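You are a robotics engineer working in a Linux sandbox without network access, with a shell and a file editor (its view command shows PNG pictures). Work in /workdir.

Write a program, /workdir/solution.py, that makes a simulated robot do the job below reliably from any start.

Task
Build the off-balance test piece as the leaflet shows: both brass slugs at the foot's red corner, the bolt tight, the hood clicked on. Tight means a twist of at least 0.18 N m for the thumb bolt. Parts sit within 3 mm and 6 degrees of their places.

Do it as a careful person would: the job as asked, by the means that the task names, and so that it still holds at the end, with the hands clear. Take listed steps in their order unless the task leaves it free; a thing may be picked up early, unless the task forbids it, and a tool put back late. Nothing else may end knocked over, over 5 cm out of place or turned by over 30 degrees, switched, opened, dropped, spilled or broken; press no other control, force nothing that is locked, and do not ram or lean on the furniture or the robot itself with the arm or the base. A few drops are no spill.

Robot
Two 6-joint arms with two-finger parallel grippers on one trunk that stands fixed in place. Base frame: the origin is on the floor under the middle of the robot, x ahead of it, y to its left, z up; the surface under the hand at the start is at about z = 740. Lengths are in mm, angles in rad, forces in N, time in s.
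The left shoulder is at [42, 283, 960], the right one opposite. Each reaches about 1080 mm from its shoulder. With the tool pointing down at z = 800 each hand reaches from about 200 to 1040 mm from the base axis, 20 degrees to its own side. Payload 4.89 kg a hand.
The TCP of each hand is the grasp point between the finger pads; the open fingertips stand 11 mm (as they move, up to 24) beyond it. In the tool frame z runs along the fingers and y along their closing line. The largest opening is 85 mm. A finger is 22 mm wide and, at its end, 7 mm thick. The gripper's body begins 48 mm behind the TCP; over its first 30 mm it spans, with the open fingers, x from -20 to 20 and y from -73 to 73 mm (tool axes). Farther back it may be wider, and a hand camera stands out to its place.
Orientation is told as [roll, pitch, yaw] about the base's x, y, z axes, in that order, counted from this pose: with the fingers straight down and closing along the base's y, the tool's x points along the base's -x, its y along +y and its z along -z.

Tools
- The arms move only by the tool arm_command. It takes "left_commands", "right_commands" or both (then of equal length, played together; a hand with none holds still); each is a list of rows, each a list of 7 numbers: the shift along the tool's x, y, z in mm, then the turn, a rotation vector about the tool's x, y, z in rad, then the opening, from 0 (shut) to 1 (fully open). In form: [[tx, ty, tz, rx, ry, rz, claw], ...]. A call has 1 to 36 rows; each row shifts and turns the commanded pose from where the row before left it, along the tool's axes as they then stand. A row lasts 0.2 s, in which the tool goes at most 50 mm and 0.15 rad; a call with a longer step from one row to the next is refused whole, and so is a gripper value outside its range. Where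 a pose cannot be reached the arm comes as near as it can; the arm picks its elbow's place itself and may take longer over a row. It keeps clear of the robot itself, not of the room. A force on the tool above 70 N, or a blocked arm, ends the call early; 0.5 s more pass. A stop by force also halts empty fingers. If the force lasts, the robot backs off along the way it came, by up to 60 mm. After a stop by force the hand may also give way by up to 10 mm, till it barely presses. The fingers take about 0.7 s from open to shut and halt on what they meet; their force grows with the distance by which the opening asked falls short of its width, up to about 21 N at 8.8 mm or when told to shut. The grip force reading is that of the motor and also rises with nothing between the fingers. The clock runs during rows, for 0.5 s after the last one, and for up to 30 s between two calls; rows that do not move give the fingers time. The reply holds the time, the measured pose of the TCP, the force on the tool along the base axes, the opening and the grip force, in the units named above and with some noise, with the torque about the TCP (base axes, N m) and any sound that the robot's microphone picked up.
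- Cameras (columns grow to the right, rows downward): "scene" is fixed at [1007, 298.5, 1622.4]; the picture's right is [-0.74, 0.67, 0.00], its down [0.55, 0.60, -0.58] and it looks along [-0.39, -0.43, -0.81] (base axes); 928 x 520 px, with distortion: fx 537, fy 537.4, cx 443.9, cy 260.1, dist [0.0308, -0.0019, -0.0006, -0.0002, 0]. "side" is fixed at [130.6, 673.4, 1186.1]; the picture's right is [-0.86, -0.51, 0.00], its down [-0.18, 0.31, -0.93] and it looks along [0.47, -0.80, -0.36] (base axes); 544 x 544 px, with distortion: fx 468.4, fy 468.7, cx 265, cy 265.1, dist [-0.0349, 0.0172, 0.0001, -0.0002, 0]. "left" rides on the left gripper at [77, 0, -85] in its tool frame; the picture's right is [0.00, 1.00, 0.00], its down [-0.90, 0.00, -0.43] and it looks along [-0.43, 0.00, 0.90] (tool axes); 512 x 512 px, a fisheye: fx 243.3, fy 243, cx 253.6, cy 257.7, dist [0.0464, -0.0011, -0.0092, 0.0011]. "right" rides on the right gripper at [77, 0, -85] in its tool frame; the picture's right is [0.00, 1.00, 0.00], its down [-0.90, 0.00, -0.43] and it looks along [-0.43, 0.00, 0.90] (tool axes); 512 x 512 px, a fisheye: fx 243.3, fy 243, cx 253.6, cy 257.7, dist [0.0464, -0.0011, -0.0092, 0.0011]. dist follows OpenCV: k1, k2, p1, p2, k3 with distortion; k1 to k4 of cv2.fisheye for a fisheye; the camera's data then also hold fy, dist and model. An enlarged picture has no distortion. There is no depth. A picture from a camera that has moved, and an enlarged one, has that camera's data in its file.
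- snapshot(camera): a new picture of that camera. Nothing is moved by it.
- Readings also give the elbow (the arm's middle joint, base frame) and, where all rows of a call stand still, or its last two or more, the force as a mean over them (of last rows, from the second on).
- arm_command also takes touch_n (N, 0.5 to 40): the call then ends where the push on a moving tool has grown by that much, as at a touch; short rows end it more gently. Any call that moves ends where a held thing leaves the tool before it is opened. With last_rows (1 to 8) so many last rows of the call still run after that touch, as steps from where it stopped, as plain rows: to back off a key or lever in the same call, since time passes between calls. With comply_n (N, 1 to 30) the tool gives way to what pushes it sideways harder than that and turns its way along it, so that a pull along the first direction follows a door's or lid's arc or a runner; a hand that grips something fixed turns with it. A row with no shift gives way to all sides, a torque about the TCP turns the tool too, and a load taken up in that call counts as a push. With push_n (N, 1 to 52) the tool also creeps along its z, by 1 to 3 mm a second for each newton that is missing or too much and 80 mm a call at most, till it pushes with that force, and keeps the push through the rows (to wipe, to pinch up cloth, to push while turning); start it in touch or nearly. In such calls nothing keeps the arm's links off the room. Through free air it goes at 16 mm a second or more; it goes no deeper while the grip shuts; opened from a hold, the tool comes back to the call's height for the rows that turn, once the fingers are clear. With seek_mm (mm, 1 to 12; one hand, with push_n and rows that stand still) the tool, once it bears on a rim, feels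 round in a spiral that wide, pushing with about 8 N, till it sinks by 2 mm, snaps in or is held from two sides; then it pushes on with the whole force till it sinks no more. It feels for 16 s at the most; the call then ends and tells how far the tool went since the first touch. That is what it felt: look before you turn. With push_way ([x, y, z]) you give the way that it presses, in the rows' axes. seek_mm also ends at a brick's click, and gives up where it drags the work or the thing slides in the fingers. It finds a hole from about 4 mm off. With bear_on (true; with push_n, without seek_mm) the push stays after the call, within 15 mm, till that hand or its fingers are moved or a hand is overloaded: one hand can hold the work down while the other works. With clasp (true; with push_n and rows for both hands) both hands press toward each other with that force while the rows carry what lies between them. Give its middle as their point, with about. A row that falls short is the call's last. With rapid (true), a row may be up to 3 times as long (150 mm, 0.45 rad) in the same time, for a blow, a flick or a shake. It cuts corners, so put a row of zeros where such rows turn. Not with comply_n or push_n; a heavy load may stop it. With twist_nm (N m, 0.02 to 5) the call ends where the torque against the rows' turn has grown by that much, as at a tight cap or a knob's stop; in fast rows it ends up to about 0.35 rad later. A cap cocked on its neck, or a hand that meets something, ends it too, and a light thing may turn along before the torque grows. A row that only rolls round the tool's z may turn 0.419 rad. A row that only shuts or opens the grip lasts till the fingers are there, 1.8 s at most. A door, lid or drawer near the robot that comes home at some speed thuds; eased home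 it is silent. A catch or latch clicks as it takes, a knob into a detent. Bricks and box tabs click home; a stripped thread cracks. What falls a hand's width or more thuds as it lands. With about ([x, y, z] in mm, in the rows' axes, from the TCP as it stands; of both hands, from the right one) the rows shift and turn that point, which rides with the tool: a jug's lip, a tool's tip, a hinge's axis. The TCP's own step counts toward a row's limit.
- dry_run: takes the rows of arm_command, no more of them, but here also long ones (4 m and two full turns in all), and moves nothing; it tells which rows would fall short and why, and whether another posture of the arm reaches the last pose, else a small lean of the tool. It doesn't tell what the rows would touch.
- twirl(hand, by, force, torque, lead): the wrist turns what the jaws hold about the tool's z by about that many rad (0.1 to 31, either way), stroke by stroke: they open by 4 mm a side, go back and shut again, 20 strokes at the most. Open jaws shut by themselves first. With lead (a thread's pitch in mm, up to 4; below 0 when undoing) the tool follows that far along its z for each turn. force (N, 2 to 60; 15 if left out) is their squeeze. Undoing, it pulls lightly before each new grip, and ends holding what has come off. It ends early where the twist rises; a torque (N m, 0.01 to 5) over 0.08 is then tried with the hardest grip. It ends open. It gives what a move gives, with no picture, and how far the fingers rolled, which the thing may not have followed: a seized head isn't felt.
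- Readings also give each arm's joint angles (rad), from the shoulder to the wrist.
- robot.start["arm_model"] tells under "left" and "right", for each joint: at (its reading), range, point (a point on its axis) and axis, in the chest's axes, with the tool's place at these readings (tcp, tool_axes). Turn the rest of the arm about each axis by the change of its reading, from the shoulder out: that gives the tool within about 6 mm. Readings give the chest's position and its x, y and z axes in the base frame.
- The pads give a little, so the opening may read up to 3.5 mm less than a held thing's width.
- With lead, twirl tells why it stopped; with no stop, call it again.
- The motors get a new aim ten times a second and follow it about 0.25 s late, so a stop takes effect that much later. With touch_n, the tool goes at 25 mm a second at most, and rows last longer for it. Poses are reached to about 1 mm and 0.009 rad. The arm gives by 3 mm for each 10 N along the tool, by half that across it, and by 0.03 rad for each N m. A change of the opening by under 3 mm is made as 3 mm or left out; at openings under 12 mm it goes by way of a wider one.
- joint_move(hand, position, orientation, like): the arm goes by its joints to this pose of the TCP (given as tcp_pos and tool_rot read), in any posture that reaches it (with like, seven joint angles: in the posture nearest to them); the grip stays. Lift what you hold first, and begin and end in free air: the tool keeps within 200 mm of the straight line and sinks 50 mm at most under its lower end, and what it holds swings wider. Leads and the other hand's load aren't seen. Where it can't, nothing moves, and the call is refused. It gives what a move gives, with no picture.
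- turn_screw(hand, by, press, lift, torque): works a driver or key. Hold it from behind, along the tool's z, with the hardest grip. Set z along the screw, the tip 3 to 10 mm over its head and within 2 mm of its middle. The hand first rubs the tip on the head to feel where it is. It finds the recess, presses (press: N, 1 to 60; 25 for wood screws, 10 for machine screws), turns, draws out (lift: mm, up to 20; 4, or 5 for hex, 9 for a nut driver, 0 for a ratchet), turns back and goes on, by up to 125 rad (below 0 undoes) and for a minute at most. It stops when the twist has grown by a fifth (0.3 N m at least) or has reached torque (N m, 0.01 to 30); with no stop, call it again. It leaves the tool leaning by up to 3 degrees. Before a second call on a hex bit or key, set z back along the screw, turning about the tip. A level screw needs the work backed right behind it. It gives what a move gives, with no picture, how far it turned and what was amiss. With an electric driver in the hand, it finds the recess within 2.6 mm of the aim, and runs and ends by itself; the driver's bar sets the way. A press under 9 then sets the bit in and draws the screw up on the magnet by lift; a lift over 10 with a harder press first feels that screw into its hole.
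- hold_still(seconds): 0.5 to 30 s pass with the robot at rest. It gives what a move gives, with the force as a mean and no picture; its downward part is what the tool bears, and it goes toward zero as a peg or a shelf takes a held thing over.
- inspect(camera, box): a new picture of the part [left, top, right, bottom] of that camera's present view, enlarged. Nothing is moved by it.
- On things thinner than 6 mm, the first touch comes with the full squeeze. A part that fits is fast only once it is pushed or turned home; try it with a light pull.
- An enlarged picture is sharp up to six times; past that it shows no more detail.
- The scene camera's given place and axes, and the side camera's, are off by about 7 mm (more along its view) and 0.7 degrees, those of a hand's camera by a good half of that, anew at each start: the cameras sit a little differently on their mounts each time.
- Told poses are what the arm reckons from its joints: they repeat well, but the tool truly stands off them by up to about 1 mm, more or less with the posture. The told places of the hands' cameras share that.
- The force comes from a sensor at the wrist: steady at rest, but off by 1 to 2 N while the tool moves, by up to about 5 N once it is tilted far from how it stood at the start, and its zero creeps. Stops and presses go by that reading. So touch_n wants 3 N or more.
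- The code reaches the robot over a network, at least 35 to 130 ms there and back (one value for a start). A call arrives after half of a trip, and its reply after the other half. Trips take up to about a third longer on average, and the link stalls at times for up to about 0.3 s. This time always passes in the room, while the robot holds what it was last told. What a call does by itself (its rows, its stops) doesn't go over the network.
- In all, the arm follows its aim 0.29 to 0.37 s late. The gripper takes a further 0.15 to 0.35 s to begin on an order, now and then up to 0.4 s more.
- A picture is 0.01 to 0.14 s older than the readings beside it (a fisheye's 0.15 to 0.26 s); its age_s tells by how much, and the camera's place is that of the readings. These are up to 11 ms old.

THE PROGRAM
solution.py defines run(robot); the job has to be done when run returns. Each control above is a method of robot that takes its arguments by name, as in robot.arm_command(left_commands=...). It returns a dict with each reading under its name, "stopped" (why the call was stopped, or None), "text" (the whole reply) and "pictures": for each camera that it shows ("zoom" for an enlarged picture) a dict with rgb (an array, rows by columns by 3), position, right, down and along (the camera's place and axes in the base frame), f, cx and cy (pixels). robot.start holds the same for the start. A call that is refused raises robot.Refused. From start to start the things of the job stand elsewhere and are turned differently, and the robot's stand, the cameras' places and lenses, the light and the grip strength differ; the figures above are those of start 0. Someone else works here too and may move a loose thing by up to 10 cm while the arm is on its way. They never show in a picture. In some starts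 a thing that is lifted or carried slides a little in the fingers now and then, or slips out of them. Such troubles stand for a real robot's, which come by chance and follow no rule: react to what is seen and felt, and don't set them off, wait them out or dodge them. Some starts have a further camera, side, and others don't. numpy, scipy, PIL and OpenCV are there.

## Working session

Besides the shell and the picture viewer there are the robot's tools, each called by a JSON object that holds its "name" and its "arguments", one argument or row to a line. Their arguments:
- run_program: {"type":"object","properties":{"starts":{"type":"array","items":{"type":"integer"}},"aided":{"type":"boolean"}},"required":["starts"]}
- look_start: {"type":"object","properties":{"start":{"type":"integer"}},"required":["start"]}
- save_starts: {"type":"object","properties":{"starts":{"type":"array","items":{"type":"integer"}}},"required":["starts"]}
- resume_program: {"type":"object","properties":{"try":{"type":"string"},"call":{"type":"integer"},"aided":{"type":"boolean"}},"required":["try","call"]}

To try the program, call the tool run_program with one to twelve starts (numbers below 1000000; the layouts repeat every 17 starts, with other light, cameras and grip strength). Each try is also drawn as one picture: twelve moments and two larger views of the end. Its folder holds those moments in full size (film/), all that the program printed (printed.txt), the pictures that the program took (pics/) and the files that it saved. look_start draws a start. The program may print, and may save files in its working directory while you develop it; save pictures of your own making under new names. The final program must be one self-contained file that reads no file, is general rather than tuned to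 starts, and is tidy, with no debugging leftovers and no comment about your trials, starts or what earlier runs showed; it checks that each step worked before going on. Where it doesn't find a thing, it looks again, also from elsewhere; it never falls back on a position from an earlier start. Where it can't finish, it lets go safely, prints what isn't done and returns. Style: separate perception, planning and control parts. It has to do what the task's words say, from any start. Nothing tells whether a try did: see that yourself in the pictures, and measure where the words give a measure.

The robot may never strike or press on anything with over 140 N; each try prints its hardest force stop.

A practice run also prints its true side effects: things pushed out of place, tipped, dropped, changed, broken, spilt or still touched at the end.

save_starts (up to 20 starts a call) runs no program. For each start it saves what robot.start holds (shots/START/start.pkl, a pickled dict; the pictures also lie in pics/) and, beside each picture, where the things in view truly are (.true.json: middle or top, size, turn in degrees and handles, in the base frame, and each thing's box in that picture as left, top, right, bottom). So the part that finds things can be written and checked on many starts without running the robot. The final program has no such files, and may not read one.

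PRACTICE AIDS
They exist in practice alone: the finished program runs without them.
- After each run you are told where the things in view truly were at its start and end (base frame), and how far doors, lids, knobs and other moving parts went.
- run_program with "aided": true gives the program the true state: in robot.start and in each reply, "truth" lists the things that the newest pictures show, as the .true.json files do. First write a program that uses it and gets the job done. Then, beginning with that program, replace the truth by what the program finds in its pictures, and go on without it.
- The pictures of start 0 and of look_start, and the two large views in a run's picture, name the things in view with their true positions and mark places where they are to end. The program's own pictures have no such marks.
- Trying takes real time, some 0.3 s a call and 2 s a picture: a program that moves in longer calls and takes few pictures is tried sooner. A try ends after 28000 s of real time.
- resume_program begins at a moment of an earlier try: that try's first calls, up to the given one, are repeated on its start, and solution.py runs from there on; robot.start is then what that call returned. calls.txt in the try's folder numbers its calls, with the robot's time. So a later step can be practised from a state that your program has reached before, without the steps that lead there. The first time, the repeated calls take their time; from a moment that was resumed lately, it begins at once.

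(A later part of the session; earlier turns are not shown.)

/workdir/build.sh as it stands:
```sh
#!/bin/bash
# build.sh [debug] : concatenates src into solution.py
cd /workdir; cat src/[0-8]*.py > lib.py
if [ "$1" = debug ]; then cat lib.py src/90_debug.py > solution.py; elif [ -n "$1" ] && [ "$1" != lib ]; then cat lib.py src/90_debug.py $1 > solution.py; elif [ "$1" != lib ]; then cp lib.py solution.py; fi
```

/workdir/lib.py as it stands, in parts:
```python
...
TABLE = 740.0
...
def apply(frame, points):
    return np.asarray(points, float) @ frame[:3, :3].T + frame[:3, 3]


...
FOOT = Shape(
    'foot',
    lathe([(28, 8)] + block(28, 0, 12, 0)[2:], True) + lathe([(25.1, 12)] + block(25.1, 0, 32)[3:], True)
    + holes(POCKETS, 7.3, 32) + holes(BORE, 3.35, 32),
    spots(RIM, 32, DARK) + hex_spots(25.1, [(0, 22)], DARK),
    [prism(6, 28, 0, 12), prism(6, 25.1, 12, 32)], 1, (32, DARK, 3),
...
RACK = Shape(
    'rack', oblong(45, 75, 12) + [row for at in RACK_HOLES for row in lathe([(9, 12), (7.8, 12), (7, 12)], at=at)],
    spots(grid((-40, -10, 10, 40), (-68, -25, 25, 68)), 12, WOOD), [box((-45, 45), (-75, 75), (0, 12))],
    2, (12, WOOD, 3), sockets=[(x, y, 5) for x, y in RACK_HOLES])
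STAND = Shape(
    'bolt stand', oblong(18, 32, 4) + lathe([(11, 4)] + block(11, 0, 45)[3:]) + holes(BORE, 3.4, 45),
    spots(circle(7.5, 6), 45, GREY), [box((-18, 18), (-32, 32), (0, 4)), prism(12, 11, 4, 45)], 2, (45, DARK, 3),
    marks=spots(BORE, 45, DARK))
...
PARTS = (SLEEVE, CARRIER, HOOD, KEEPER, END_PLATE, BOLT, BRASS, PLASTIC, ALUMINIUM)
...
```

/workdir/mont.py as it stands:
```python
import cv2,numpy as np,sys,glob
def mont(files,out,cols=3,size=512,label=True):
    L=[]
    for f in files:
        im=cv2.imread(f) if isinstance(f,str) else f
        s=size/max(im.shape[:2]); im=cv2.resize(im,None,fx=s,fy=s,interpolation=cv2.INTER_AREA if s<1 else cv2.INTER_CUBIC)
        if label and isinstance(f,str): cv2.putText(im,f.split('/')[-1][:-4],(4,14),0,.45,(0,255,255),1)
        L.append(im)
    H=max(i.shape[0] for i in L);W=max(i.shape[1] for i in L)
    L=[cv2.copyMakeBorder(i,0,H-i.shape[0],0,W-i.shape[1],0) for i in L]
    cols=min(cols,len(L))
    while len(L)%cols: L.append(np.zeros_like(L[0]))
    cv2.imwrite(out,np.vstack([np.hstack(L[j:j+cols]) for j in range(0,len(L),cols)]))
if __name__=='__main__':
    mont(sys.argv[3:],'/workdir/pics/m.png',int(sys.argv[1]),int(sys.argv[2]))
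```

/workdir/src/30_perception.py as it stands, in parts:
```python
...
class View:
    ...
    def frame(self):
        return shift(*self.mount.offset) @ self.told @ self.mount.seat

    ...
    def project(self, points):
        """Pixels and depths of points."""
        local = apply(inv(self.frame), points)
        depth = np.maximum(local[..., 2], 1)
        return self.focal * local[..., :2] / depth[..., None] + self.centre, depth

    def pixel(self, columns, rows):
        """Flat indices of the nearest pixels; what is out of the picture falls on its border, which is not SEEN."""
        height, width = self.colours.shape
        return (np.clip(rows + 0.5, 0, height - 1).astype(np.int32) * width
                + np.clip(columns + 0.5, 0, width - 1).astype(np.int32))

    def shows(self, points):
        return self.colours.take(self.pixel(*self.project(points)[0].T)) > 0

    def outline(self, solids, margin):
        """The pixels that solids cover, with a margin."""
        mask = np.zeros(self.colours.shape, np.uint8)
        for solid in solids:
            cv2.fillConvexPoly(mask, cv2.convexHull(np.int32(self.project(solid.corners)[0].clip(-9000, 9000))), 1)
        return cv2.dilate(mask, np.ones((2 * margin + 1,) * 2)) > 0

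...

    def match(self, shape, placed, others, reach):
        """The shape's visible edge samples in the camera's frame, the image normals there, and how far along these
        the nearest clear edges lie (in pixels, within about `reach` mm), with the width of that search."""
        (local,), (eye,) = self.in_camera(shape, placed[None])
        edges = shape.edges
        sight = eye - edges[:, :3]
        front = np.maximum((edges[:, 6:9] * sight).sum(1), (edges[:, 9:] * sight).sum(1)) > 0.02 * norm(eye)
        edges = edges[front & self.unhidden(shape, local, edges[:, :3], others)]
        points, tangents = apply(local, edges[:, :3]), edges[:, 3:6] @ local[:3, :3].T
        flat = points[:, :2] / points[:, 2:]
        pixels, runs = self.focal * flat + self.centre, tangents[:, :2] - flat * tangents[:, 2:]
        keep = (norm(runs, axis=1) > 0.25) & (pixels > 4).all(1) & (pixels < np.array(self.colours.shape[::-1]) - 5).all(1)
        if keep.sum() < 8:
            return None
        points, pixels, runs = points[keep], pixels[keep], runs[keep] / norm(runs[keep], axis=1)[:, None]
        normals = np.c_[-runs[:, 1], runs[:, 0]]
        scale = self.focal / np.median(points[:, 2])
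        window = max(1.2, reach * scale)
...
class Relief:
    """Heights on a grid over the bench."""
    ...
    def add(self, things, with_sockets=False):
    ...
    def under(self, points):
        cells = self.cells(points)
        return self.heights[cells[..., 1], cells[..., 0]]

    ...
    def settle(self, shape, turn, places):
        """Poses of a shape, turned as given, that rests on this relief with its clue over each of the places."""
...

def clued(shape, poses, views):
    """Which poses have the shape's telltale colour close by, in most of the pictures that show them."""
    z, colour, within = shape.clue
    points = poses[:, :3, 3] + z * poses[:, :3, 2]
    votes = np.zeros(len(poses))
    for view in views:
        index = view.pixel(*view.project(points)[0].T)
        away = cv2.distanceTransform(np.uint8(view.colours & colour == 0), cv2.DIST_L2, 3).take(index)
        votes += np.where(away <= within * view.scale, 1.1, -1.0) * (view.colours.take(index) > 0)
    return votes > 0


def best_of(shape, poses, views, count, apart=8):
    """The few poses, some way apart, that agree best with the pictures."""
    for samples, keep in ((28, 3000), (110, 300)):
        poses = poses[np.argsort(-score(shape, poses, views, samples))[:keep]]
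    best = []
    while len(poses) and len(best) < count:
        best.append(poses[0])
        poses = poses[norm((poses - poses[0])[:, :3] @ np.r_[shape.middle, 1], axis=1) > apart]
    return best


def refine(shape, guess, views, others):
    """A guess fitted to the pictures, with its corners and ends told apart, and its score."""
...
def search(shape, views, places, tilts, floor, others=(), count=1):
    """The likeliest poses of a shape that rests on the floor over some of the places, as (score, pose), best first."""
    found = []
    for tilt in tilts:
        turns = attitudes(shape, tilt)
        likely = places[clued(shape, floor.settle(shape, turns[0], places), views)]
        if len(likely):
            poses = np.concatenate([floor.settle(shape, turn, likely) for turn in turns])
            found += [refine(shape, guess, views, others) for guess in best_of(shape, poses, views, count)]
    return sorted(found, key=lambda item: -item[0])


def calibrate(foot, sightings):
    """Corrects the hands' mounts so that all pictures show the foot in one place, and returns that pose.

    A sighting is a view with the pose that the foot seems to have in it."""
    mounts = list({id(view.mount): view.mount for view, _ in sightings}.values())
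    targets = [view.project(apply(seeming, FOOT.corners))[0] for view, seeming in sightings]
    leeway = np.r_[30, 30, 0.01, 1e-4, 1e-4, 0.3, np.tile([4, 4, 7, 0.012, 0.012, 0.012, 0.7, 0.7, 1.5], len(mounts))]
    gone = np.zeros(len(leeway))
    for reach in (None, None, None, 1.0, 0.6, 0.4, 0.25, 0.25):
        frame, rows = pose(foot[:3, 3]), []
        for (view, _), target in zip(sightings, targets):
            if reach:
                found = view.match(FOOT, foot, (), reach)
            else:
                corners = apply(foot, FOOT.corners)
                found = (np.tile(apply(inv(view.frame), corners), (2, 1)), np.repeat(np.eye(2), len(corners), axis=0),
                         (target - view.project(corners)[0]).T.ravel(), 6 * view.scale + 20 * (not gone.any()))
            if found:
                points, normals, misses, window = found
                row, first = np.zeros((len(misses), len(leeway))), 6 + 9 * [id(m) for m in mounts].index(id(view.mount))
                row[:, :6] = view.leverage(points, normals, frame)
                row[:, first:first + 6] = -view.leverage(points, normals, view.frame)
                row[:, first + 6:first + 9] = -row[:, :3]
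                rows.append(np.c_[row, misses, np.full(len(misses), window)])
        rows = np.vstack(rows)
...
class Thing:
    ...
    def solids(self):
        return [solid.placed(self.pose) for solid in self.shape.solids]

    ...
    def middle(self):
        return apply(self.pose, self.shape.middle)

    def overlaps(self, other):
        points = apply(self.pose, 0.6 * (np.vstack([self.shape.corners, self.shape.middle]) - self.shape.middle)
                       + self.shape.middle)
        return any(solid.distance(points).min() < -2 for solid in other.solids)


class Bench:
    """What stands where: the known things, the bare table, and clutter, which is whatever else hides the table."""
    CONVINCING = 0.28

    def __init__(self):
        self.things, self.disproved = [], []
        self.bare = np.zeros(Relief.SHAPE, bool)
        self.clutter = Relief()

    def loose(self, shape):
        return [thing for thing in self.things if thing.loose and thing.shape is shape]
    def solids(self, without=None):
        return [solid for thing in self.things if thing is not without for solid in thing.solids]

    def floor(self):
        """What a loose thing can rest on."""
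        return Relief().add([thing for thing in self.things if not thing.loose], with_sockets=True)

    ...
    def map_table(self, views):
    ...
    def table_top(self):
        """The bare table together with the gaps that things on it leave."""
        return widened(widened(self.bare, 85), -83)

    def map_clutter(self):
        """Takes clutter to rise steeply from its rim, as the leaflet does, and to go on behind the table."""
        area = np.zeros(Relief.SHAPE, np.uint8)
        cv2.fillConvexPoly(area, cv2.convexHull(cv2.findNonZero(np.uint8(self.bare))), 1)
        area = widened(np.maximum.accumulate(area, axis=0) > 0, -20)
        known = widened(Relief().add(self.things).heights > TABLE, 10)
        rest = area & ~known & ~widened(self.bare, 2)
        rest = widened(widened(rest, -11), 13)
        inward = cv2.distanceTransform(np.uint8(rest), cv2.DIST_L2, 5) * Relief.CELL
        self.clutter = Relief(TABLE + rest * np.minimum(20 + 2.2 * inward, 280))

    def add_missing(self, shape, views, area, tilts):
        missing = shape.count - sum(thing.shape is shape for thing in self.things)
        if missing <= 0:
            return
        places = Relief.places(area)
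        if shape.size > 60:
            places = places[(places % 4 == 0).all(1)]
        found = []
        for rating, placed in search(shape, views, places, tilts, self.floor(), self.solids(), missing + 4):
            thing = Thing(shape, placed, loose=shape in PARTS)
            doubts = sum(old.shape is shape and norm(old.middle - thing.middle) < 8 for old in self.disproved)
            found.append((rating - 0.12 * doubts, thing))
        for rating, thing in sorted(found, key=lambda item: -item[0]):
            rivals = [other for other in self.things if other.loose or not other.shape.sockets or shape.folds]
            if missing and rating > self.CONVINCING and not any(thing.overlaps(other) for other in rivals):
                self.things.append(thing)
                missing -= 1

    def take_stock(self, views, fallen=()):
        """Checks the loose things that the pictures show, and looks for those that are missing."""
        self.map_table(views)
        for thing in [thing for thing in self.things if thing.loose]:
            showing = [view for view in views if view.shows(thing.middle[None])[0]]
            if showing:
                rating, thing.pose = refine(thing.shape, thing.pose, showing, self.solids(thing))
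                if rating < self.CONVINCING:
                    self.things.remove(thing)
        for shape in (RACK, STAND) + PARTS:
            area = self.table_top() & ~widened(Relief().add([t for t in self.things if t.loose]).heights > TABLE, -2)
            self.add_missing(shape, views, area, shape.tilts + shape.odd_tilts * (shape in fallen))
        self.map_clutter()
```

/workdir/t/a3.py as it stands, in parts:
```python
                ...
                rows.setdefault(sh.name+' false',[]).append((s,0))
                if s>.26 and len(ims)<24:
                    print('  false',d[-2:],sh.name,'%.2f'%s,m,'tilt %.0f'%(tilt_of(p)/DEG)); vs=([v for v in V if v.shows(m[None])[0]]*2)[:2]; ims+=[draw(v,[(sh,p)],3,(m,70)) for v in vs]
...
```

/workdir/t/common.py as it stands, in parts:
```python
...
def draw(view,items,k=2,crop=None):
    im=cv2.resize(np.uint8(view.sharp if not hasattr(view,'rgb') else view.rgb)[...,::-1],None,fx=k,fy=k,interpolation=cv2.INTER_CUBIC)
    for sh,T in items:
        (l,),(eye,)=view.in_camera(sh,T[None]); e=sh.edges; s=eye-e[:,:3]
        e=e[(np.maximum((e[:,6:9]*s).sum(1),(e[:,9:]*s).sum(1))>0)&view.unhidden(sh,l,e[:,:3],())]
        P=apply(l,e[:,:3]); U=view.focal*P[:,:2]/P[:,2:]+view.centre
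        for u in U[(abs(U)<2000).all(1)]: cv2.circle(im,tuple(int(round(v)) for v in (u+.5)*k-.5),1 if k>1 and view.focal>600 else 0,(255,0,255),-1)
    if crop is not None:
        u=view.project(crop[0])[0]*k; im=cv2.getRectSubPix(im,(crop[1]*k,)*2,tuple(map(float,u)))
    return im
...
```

View /workdir/pics/m.png

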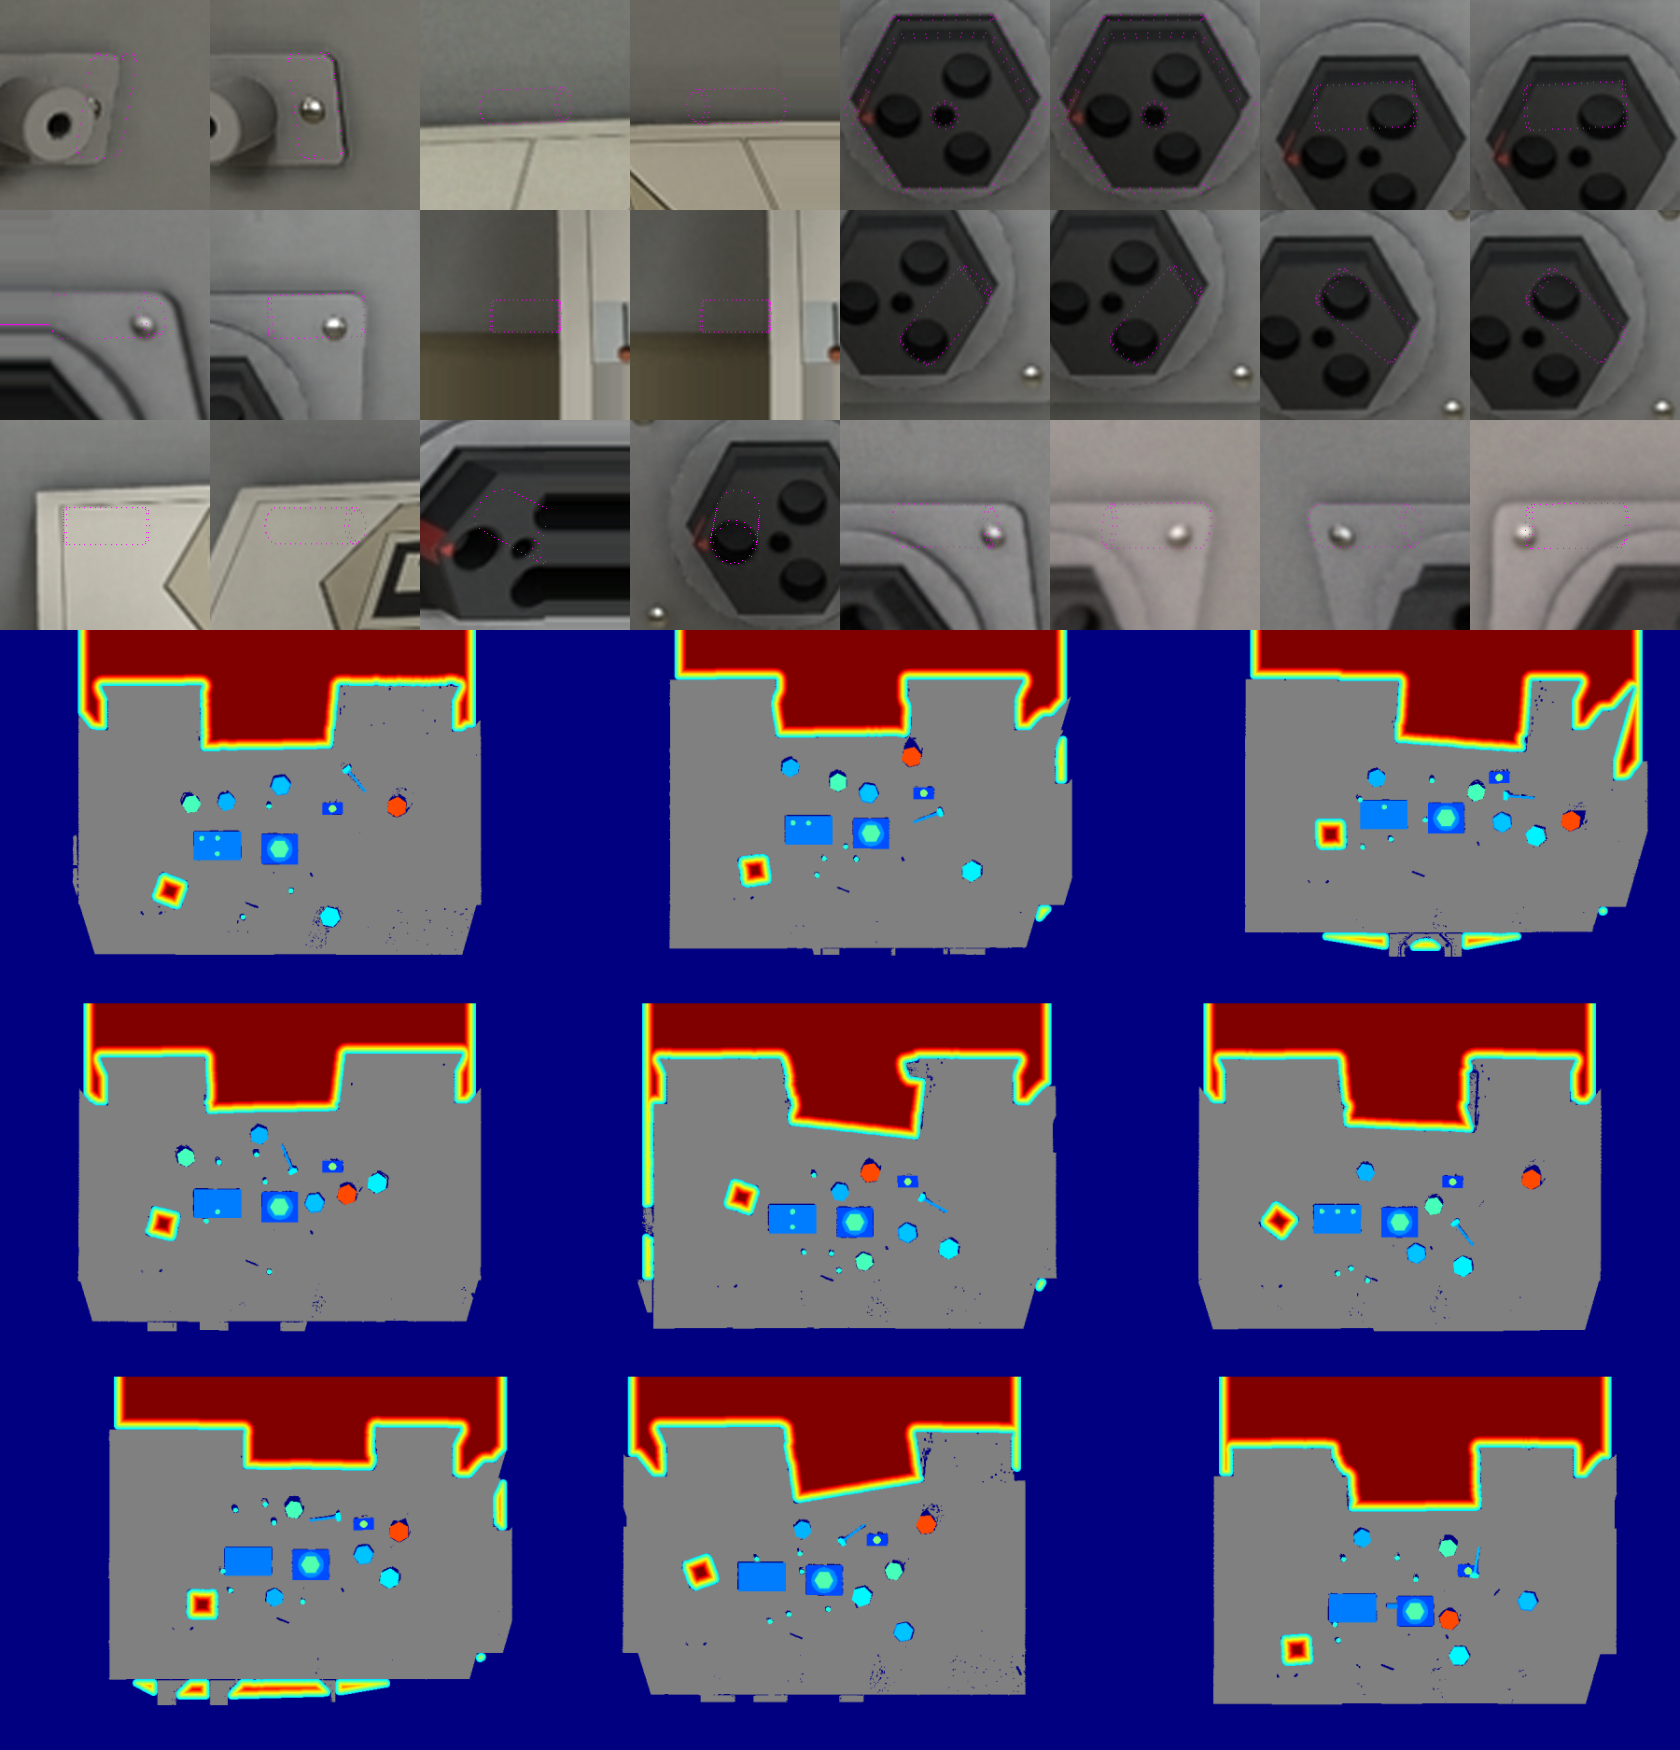

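```bash
cd /workdir && export OMP_NUM_THREADS=1; python - <<'E'
p='src/30_perception.py'; s=open(p).read()
a=s.index("def clued("); b=s.index("def best_of(")
s=s[:a]+'''def clued(shape, points, views):
    """Which points have the shape's telltale colour close by, in most of the pictures that show them."""
    _, colour, within = shape.clue
    votes = np.zeros(len(points))
    for view in views:
        verdicts = np.where(cv2.distanceTransform(np.uint8(view.colours & colour == 0), cv2.DIST_L2, 3)
                            <= within * view.scale, 1.1, -1.0) * (view.colours > 0)
        votes += verdicts.take(view.pixel(*view.project(points)[0].T))
    return votes > 0


'''+s[b:]
s=s.replace('''        likely = places[clued(shape, floor.settle(shape, turns[0], places), views)]
''','''        height = turns[0][2, 2] * shape.clue[0] - apply(turns[0], shape.corners)[:, 2].min()
        likely = places[clued(shape, np.c_[places, floor.under(places) + height], views)]
''')
s=s.replace('''        local = apply(inv(self.frame), points)
        depth = np.maximum(local[..., 2], 1)
        return self.focal * local[..., :2] / depth[..., None] + self.centre, depth
''','''        into = inv(self.frame)
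        x, y, z = np.float32(into[:3, :3] @ points.T + into[:3, 3:])
        return self.focal * np.array([x, y]) / np.maximum(z, 1) + self.centre[:, None]
''').replace('"""Pixels and depths of points."""','"""The columns and rows at which points are seen."""')
s=s.replace("*view.project(points)[0].T","*view.project(points)").replace("*self.project(points)[0].T","*self.project(points)")
s=s.replace("self.project(solid.corners)[0].clip(-9000, 9000))","self.project(solid.corners).T.clip(-9000, 9000).copy())")
s=s.replace("view.project(apply(seeming, FOOT.corners))[0] for","view.project(apply(seeming, FOOT.corners)) for").replace("(target - view.project(corners)[0]).T.ravel()","(target - view.project(corners)).ravel()")
s=s.replace('''    def match(self, shape, placed, others, reach):
        """The shape's visible edge samples in the camera's frame, the image normals there, and how far along these
        the nearest clear edges lie (in pixels, within about `reach` mm), with the width of that search."""
        (local,), (eye,)''','''    def visible_edges(self, shape, placed, others):
        """Points and tangents of the edges that the camera sees, in its frame."""
        (local,), (eye,)''')
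s=s.replace('''        points, tangents = apply(local, edges[:, :3]), edges[:, 3:6] @ local[:3, :3].T
''','''        return apply(local, edges[:, :3]), edges[:, 3:6] @ local[:3, :3].T

    def discount(self, shape, placed, others):
        """Wipes a known thing's edges from the edge map, so that they do not speak for anything else."""
        points, tangents = self.visible_edges(shape, placed, others)
        ends = [points + side * 1.8 * tangents for side in (-1, 1)]
        strokes = np.stack([self.focal * end[:, :2] / np.maximum(end[:, 2:], 1) + self.centre for end in ends], 1)
        for slope in self.slopes:
            cv2.polylines(slope, np.int32(strokes.round().clip(-9000, 9000)), False, 0, round(3 * self.scale))

    def match(self, shape, placed, others, reach):
        """Visible edge points in the camera's frame, the image normals there, how many pixels along these the nearest
        clear edges lie (within about `reach` mm), and the width of that search in pixels."""
        points, tangents = self.visible_edges(shape, placed, others)
''')
s=s.replace('''        inward = cv2.distanceTransform(np.uint8(rest), cv2.DIST_L2, 5) * Relief.CELL
''','''        behind = np.minimum.accumulate(rest[::-1], axis=0)[::-1].cumsum(axis=0)
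        inward = np.maximum(cv2.distanceTransform(np.uint8(rest), cv2.DIST_L2, 5), behind) * Relief.CELL
''')
a=s.index("    def add_missing(")
s=s[:a]+'''    def add_missing(self, shape, views, area, tilts):
        missing = shape.count - sum(thing.shape is shape for thing in self.things)
        if missing <= 0:
            return
        places = Relief.places(area & (Relief().add(thing for thing in self.things if thing.loose).heights == TABLE))
        if shape.size > 60:
            places = places[(places % 4 == 0).all(1)]
        found = []
        for rating, placed in search(shape, views, places, tilts, self.floor(), self.solids(), missing + 2):
            thing = Thing(shape, placed, loose=shape in PARTS)
            doubts = sum(old.shape is shape and norm(old.middle - thing.middle) < 8 for old in self.disproved)
            found.append((rating - 0.12 * doubts, thing))
        for rating, thing in sorted(found, key=lambda item: -item[0]):
            rivals = [other for other in self.things if other.loose or not other.shape.sockets or shape.folds]
            if missing and rating > self.CONVINCING and not any(thing.overlaps(other) for other in rivals):
                self.things.append(thing)
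                missing -= 1

    def take_stock(self, views, fallen=()):
        """Checks the loose things that the pictures show, and looks for those that are missing."""
        self.map_table(views)
        for thing in [thing for thing in self.things if thing.loose]:
            showing = [view for view in views if view.shows(thing.middle[None])[0]]
            if showing:
                rating, thing.pose = refine(thing.shape, thing.pose, showing, self.solids(thing))
                if rating < self.CONVINCING:
                    self.things.remove(thing)
        area = self.table_top()
        for shape in (RACK, STAND):
            self.add_missing(shape, views, area, shape.tilts)
        for thing in self.things:
            for view in views:
                if not thing.loose and view.shows(apply(thing.pose, thing.shape.corners)).any():
                    view.discount(thing.shape, thing.pose, self.solids(thing))
        for shape in PARTS:
            self.add_missing(shape, views, area, shape.tilts + shape.odd_tilts * (shape in fallen))
        self.map_clutter()

'''
s=s.replace("CONVINCING = 0.28","CONVINCING = 0.24")
open(p,'w').write(s)
E
sed -i 's/u=view.project(crop\[0\])\[0\]\*k/u=view.project(crop[0][None])[:,0]*k/' t/common.py; sed -i 's/if s>.26 and/if s>.29 and/' t/a3.py
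./build.sh lib; python t/a3.py 0 9 > t/o1.txt 2>&1 & python t/a3.py 9 18 > t/o2.txt 2>&1; wait; cat t/o1.txt t/o2.txt | grep -E "time|MISS|TURN|slug|Error|line"
```

```text
MISSED 18 aluminium slug [630. 100. 745.]
  false 19 aluminium slug 0.30 [1055.75 -423.89  747.25] tilt 90
MISSED 20 aluminium slug [530. 200. 745.]
MISSED 23 aluminium slug [730. 200. 745.]
  false 23 aluminium slug 0.35 [1070.26 -232.77  756.  ] tilt 0
  false 23 aluminium slug 0.34 [1070.8  -232.84  756.  ] tilt 0
  false 23 aluminium slug 0.32 [1082.11 -235.37  747.25] tilt 90
MISSED 29 aluminium slug [503. 207. 740.]
  false 29 aluminium slug 0.34 [682.67 654.43 747.25] tilt 90
  false 29 aluminium slug 0.34 [682.72 633.02 747.25] tilt 90
  false 29 aluminium slug 0.33 [682.72 643.73 747.25] tilt 90
MISSED 31 aluminium slug [730.  50. 745.]
MISSED 31 green slug [730.   0. 745.]
  false 31 aluminium slug 0.34 [983.86 -30.89 747.25] tilt 90
  false 31 aluminium slug 0.29 [983.93 -36.54 747.25] tilt 90
MISSED 21 aluminium slug [730. 250. 745.]
  false 21 aluminium slug 0.29 [320.68 143.97 747.25] tilt 90
MISSED 22 aluminium slug [730. 200. 745.]
  false 22 aluminium slug 0.30 [1032.01 -296.27  747.25] tilt 90
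  false 24 aluminium slug 0.38 [ 270.33 -338.25  747.25] tilt 90
time 23.1 {'rack': 1.4, 'bolt s': 1.2, 'sleeve': 1.1, 'carrie': 1.9, 'hood': 2.4, 'keeper': 2.3, 'end pl': 2.4, 'bolt': 1.6, 'brass ': 1.5, 'green ': 1.9, 'alumin': 4.6}
brass slug             n  18 score min 0.27 med 0.49 max 0.71  err med 1.03 max 1.99
green slug             n  17 score min 0.27 med 0.61 max 0.70  err med 0.94 max 2.27
aluminium slug false   n  57 score min 0.07 med 0.26 max 0.38  err med 0.00 max 0.00
aluminium slug         n  18 score min 0.26 med 0.43 max 0.55  err med 2.38 max 581.11
brass slug false       n  10 score min 0.02 med 0.05 max 0.08  err med 0.00 max 0.00
green slug false       n   6 score min 0.01 med 0.02 max 0.04  err med 0.00 max 0.00
MISSED 25 aluminium slug [630. 200. 745.]
  false 25 aluminium slug 0.31 [517.53 653.41 747.25] tilt 90
  false 25 aluminium slug 0.30 [626.87 653.21 747.25] tilt 90
  false 25 aluminium slug 0.30 [550.41 653.27 747.25] tilt 90
MISSED 26 aluminium slug [680. 100. 745.]
  false 26 aluminium slug 0.31 [ 271.16 -336.31  747.25] tilt 90
MISSED 27 brass slug [754. 127. 740.]
MISSED 30 aluminium slug [630. 150. 745.]
  false 30 aluminium slug 0.30 [319.62 604.66 747.25] tilt 90
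MISSED 32 aluminium slug [630. 200. 745.]
time 21.5 {'rack': 1.5, 'bolt s': 1.3, 'sleeve': 1.4, 'carrie': 1.9, 'hood': 2.0, 'keeper': 2.0, 'end pl': 2.3, 'bolt': 1.7, 'brass ': 1.7, 'green ': 1.6, 'alumin': 3.5}
brass slug false       n  15 score min 0.00 med 0.04 max 0.13  err med 0.00 max 0.00
brass slug             n  17 score min 0.28 med 0.51 max 0.63  err med 0.75 max 1.91
green slug             n  18 score min 0.24 med 0.63 max 0.68  err med 0.74 max 1.31
aluminium slug false   n  55 score min 0.11 med 0.23 max 0.31  err med 0.00 max 0.00
aluminium slug         n  18 score min 0.26 med 0.45 max 0.53  err med 1.15 max 522.49
green slug false       n   4 score min 0.04 med 0.06 max 0.11  err med 0.00 max 0.00
```

```bash
cd /workdir; ls -la . src t exp runs; cat build.sh; cat src/00_head* src/10_geometry*
```

```text
.:
total 108
drwxr-xr-x  9 agent agent  4096 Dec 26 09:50 .
drwxr-xr-x 22 root  root   4096 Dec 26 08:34 ..
-rwxr-xr-x  1 agent agent   315 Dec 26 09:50 build.sh
drwxr-xr-x  2 agent agent  4096 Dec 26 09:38 exp
-rw-r--r--  1 agent agent 42204 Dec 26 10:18 lib.py
-rw-r--r--  1 agent agent   817 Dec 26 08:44 mont.py
drwxr-xr-x  2 agent agent  4096 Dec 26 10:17 pics
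drwxr-xr-x 26 agent agent  4096 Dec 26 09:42 runs
drwxr-xr-x 19 agent agent  4096 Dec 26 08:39 shots
-rw-r--r--  1 agent agent   236 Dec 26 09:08 shots.sh
-rw-r--r--  1 agent agent  5353 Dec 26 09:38 solution.py
drwxr-xr-x  2 agent agent  4096 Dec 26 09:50 src
drwxr-xr-x  3 agent agent  4096 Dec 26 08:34 start0
drwxr-xr-x  2 agent agent  4096 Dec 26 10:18 t
-rw-r--r--  1 agent agent   716 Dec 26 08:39 tools_truth.py

exp:
total 68
drwxr-xr-x 2 agent agent 4096 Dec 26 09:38 .
drwxr-xr-x 9 agent agent 4096 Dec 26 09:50 ..
-rw-r--r-- 1 agent agent 4418 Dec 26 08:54 base.py
-rw-r--r-- 1 agent agent  276 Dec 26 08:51 cal0.pkl
-rw-r--r-- 1 agent agent 1169 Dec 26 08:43 e1.py
-rw-r--r-- 1 agent agent 1467 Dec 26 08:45 e2.py
-rw-r--r-- 1 agent agent 2267 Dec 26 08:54 e3.py
-rw-r--r-- 1 agent agent 1002 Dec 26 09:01 e4.py
-rw-r--r-- 1 agent agent 1598 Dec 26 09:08 e5.py
-rw-r--r-- 1 agent agent  931 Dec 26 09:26 e6.py
-rw-r--r-- 1 agent agent  935 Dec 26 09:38 e7.py
-rw-r--r-- 1 agent agent 4970 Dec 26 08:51 geo.py
-rw-r--r-- 1 agent agent 2109 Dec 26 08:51 geo1.py
-rw-r--r-- 1 agent agent 1955 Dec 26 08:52 geo2.py
-rw-r--r-- 1 agent agent  588 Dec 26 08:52 geo3.py

runs:
total 104
drwxr-xr-x 26 agent agent 4096 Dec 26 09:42 .
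drwxr-xr-x  9 agent agent 4096 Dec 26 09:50 ..
drwxr-xr-x  4 agent agent 4096 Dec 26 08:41 002_start15
drwxr-xr-x  4 agent agent 4096 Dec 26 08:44 003_start0
drwxr-xr-x  4 agent agent 4096 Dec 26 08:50 004_start0
drwxr-xr-x  4 agent agent 4096 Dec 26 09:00 005_start0
drwxr-xr-x  4 agent agent 4096 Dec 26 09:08 006_start0
drwxr-xr-x  4 agent agent 4096 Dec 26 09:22 007_start0
drwxr-xr-x  4 agent agent 4096 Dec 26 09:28 008_start18
drwxr-xr-x  4 agent agent 4096 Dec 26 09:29 008_start19
drwxr-xr-x  4 agent agent 4096 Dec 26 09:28 008_start20
drwxr-xr-x  4 agent agent 4096 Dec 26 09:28 008_start23
drwxr-xr-x  4 agent agent 4096 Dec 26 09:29 008_start29
drwxr-xr-x  4 agent agent 4096 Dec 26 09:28 008_start31
drwxr-xr-x  4 agent agent 4096 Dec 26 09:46 009_start21
drwxr-xr-x  4 agent agent 4096 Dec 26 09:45 009_start22
drwxr-xr-x  4 agent agent 4096 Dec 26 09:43 009_start24
drwxr-xr-x  4 agent agent 4096 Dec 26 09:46 009_start25
drwxr-xr-x  4 agent agent 4096 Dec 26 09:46 009_start26
drwxr-xr-x  4 agent agent 4096 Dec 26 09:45 009_start27
drwxr-xr-x  4 agent agent 4096 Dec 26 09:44 009_start28
drwxr-xr-x  4 agent agent 4096 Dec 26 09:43 009_start30
drwxr-xr-x  4 agent agent 4096 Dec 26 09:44 009_start32
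drwxr-xr-x  4 agent agent 4096 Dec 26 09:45 009_start33
drwxr-xr-x  4 agent agent 4096 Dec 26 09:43 009_start34
drwxr-xr-x  4 agent agent 4096 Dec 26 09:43 009_start46

src:
total 56
drwxr-xr-x 2 agent agent  4096 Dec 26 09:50 .
drwxr-xr-x 9 agent agent  4096 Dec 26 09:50 ..
-rw-r--r-- 1 agent agent   716 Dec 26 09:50 00_head.py
-rw-r--r-- 1 agent agent  2826 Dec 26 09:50 10_geometry.py
-rw-r--r-- 1 agent agent 11103 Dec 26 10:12 20_models.py
-rw-r--r-- 1 agent agent 27559 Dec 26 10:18 30_perception.py

t:
total 9696
drwxr-xr-x 2 agent agent   4096 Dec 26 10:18 .
drwxr-xr-x 9 agent agent   4096 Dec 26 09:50 ..
-rw-r--r-- 1 agent agent    665 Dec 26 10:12 a1.py
-rw-r--r-- 1 agent agent   1166 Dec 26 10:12 a2.py
-rw-r--r-- 1 agent agent   2394 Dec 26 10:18 a3.py
-rw-r--r-- 1 agent agent    648 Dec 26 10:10 a4.py
-rw-r--r-- 1 agent agent 542985 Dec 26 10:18 bench18.pkl
-rw-r--r-- 1 agent agent 542985 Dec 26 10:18 bench19.pkl
-rw-r--r-- 1 agent agent 542985 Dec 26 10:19 bench20.pkl
-rw-r--r-- 1 agent agent 542985 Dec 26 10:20 bench21.pkl
-rw-r--r-- 1 agent agent 542985 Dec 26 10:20 bench22.pkl
-rw-r--r-- 1 agent agent 542985 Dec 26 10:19 bench23.pkl
-rw-r--r-- 1 agent agent 542985 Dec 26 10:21 bench24.pkl
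-rw-r--r-- 1 agent agent 542985 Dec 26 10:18 bench25.pkl
-rw-r--r-- 1 agent agent 542985 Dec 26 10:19 bench26.pkl
-rw-r--r-- 1 agent agent 542820 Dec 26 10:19 bench27.pkl
-rw-r--r-- 1 agent agent 542985 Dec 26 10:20 bench28.pkl
-rw-r--r-- 1 agent agent 542985 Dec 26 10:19 bench29.pkl
-rw-r--r-- 1 agent agent 542985 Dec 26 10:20 bench30.pkl
-rw-r--r-- 1 agent agent 542820 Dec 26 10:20 bench31.pkl
-rw-r--r-- 1 agent agent 542985 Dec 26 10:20 bench32.pkl
-rw-r--r-- 1 agent agent 542985 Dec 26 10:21 bench33.pkl
-rw-r--r-- 1 agent agent 542985 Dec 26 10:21 bench34.pkl
-rw-r--r-- 1 agent agent 542985 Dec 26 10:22 bench46.pkl
-rw-r--r-- 1 agent agent  11473 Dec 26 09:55 cal.pkl
-rw-r--r-- 1 agent agent   2180 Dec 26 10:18 common.py
-rw-r--r-- 1 agent agent   2624 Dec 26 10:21 o1.txt
-rw-r--r-- 1 agent agent   1881 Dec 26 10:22 o2.txt
-rw-r--r-- 1 agent agent   2721 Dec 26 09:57 things18.pkl
-rw-r--r-- 1 agent agent   2885 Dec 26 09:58 things19.pkl
-rw-r--r-- 1 agent agent   2721 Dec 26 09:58 things20.pkl
-rw-r--r-- 1 agent agent   2721 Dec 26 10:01 things21.pkl
-rw-r--r-- 1 agent agent   2721 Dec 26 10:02 things22.pkl
-rw-r--r-- 1 agent agent   2885 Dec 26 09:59 things23.pkl
-rw-r--r-- 1 agent agent   2885 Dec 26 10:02 things24.pkl
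-rw-r--r-- 1 agent agent   2721 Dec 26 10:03 things25.pkl
-rw-r--r-- 1 agent agent   2721 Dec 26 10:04 things26.pkl
-rw-r--r-- 1 agent agent   2557 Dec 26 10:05 things27.pkl
-rw-r--r-- 1 agent agent   2885 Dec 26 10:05 things28.pkl
-rw-r--r-- 1 agent agent   2885 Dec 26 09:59 things29.pkl
-rw-r--r-- 1 agent agent   2721 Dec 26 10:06 things30.pkl
-rw-r--r-- 1 agent agent   2721 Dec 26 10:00 things31.pkl
-rw-r--r-- 1 agent agent   2721 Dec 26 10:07 things32.pkl
-rw-r--r-- 1 agent agent   2721 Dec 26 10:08 things33.pkl
-rw-r--r-- 1 agent agent   2885 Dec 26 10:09 things34.pkl
-rw-r--r-- 1 agent agent   2885 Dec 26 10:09 things46.pkl
#!/bin/bash
# build.sh [debug] : concatenates src into solution.py
cd /workdir; cat src/[0-8]*.py > lib.py
if [ "$1" = debug ]; then cat lib.py src/90_debug.py > solution.py; elif [ -n "$1" ] && [ "$1" != lib ]; then cat lib.py src/90_debug.py $1 > solution.py; elif [ "$1" != lib ]; then cp lib.py solution.py; fi
"""Builds the off-balance test piece.

Perception  fits edge models of the parts to the hand cameras' pictures and keeps a map of the bench.
Planning    chooses hand, grasp and path from that map, with a regrasp on the table where one is needed.
Control     moves the arms, feels the parts home and tightens the bolt.
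The job     takes the leaflet's steps in their order and checks each one before the next.

Lengths are in mm and angles in rad. Poses are 4 x 4 matrices in the base frame.
"""
from dataclasses import dataclass, field
from functools import lru_cache

import cv2
import numpy as np
from numpy.linalg import inv, norm
from scipy.spatial import ConvexHull
from scipy.spatial.transform import Rotation


# ======================================================================================================================
# Geometry
# ======================================================================================================================

DEG = np.pi / 180
TABLE = 740.0


def pose(at=(0, 0, 0), turn=(0, 0, 0)):
    """A pose from a place and a rotation vector."""
    result = np.eye(4)
    result[:3, :3] = cv2.Rodrigues(np.array(turn, float))[0]
    result[:3, 3] = at
    return result


def shift(x=0.0, y=0.0, z=0.0):
    return pose((x, y, z))


def spin(angle):
    return pose(turn=(0, 0, angle))


def lean(angle):
    return pose(turn=(0, angle, 0))


def moved_to(frame, at):
    result = frame.copy()
    result[:3, 3] = at
    return result


def apply(frame, points):
    return np.asarray(points, float) @ frame[:3, :3].T + frame[:3, 3]


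def turn_of(frame):
    return Rotation.from_matrix(frame[:3, :3]).as_rotvec()


def tilt_of(frame):
    """The angle between a pose's z and the upward direction."""
    return np.arccos(np.clip(frame[2, 2], -1, 1))


def wrap(angle):
    return (angle + np.pi) % (2 * np.pi) - np.pi


def circle(radius, count, start=0.0):
    angles = start + np.arange(count) * 2 * np.pi / count
    return radius * np.c_[np.cos(angles), np.sin(angles)]


def grid(*axes):
    return np.stack(np.meshgrid(*axes, indexing='ij'), -1).reshape(-1, len(axes))


@dataclass(eq=False)
class Solid:
    """A convex body, given by its corners and by its faces as rows of outward normal and offset."""
    corners: np.ndarray
    faces: np.ndarray

    @classmethod
    def around(cls, corners):
        corners = np.array(corners, float)
        return cls(corners, np.unique(ConvexHull(corners).equations.round(6), axis=0))

    def placed(self, frame):
        return Solid(apply(frame, self.corners), self.faces @ inv(frame))

    def distance(self, points):
        """How far points lie outside; never more than they truly do."""
        return (points @ self.faces[:, :3].T + self.faces[:, 3]).max(-1)

    def hides(self, eye, points, rind=1.2):
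        """Whether the sight lines from the eye to the points pass through more than the body's rind."""
        near = self.faces[:, :3] @ eye + self.faces[:, 3] + rind
        far = points @ self.faces[:, :3].T + self.faces[:, 3] + rind
        crossing = near / np.where(near == far, 1e-9, near - far)
        enter = np.where(near > 0, np.where(far < 0, crossing, 2), 0).max(1)
        leave = np.where((near <= 0) & (far > 0), crossing, 1).min(1)
        return enter < leave


def box(xs, ys, zs):
    return Solid.around(grid(xs, ys, zs))


def prism(sides, apothem, bottom, top):
    ring = circle(apothem / np.cos(np.pi / sides), sides)
    return Solid.around([(x, y, z) for x, y in ring for z in (bottom, top)])
```

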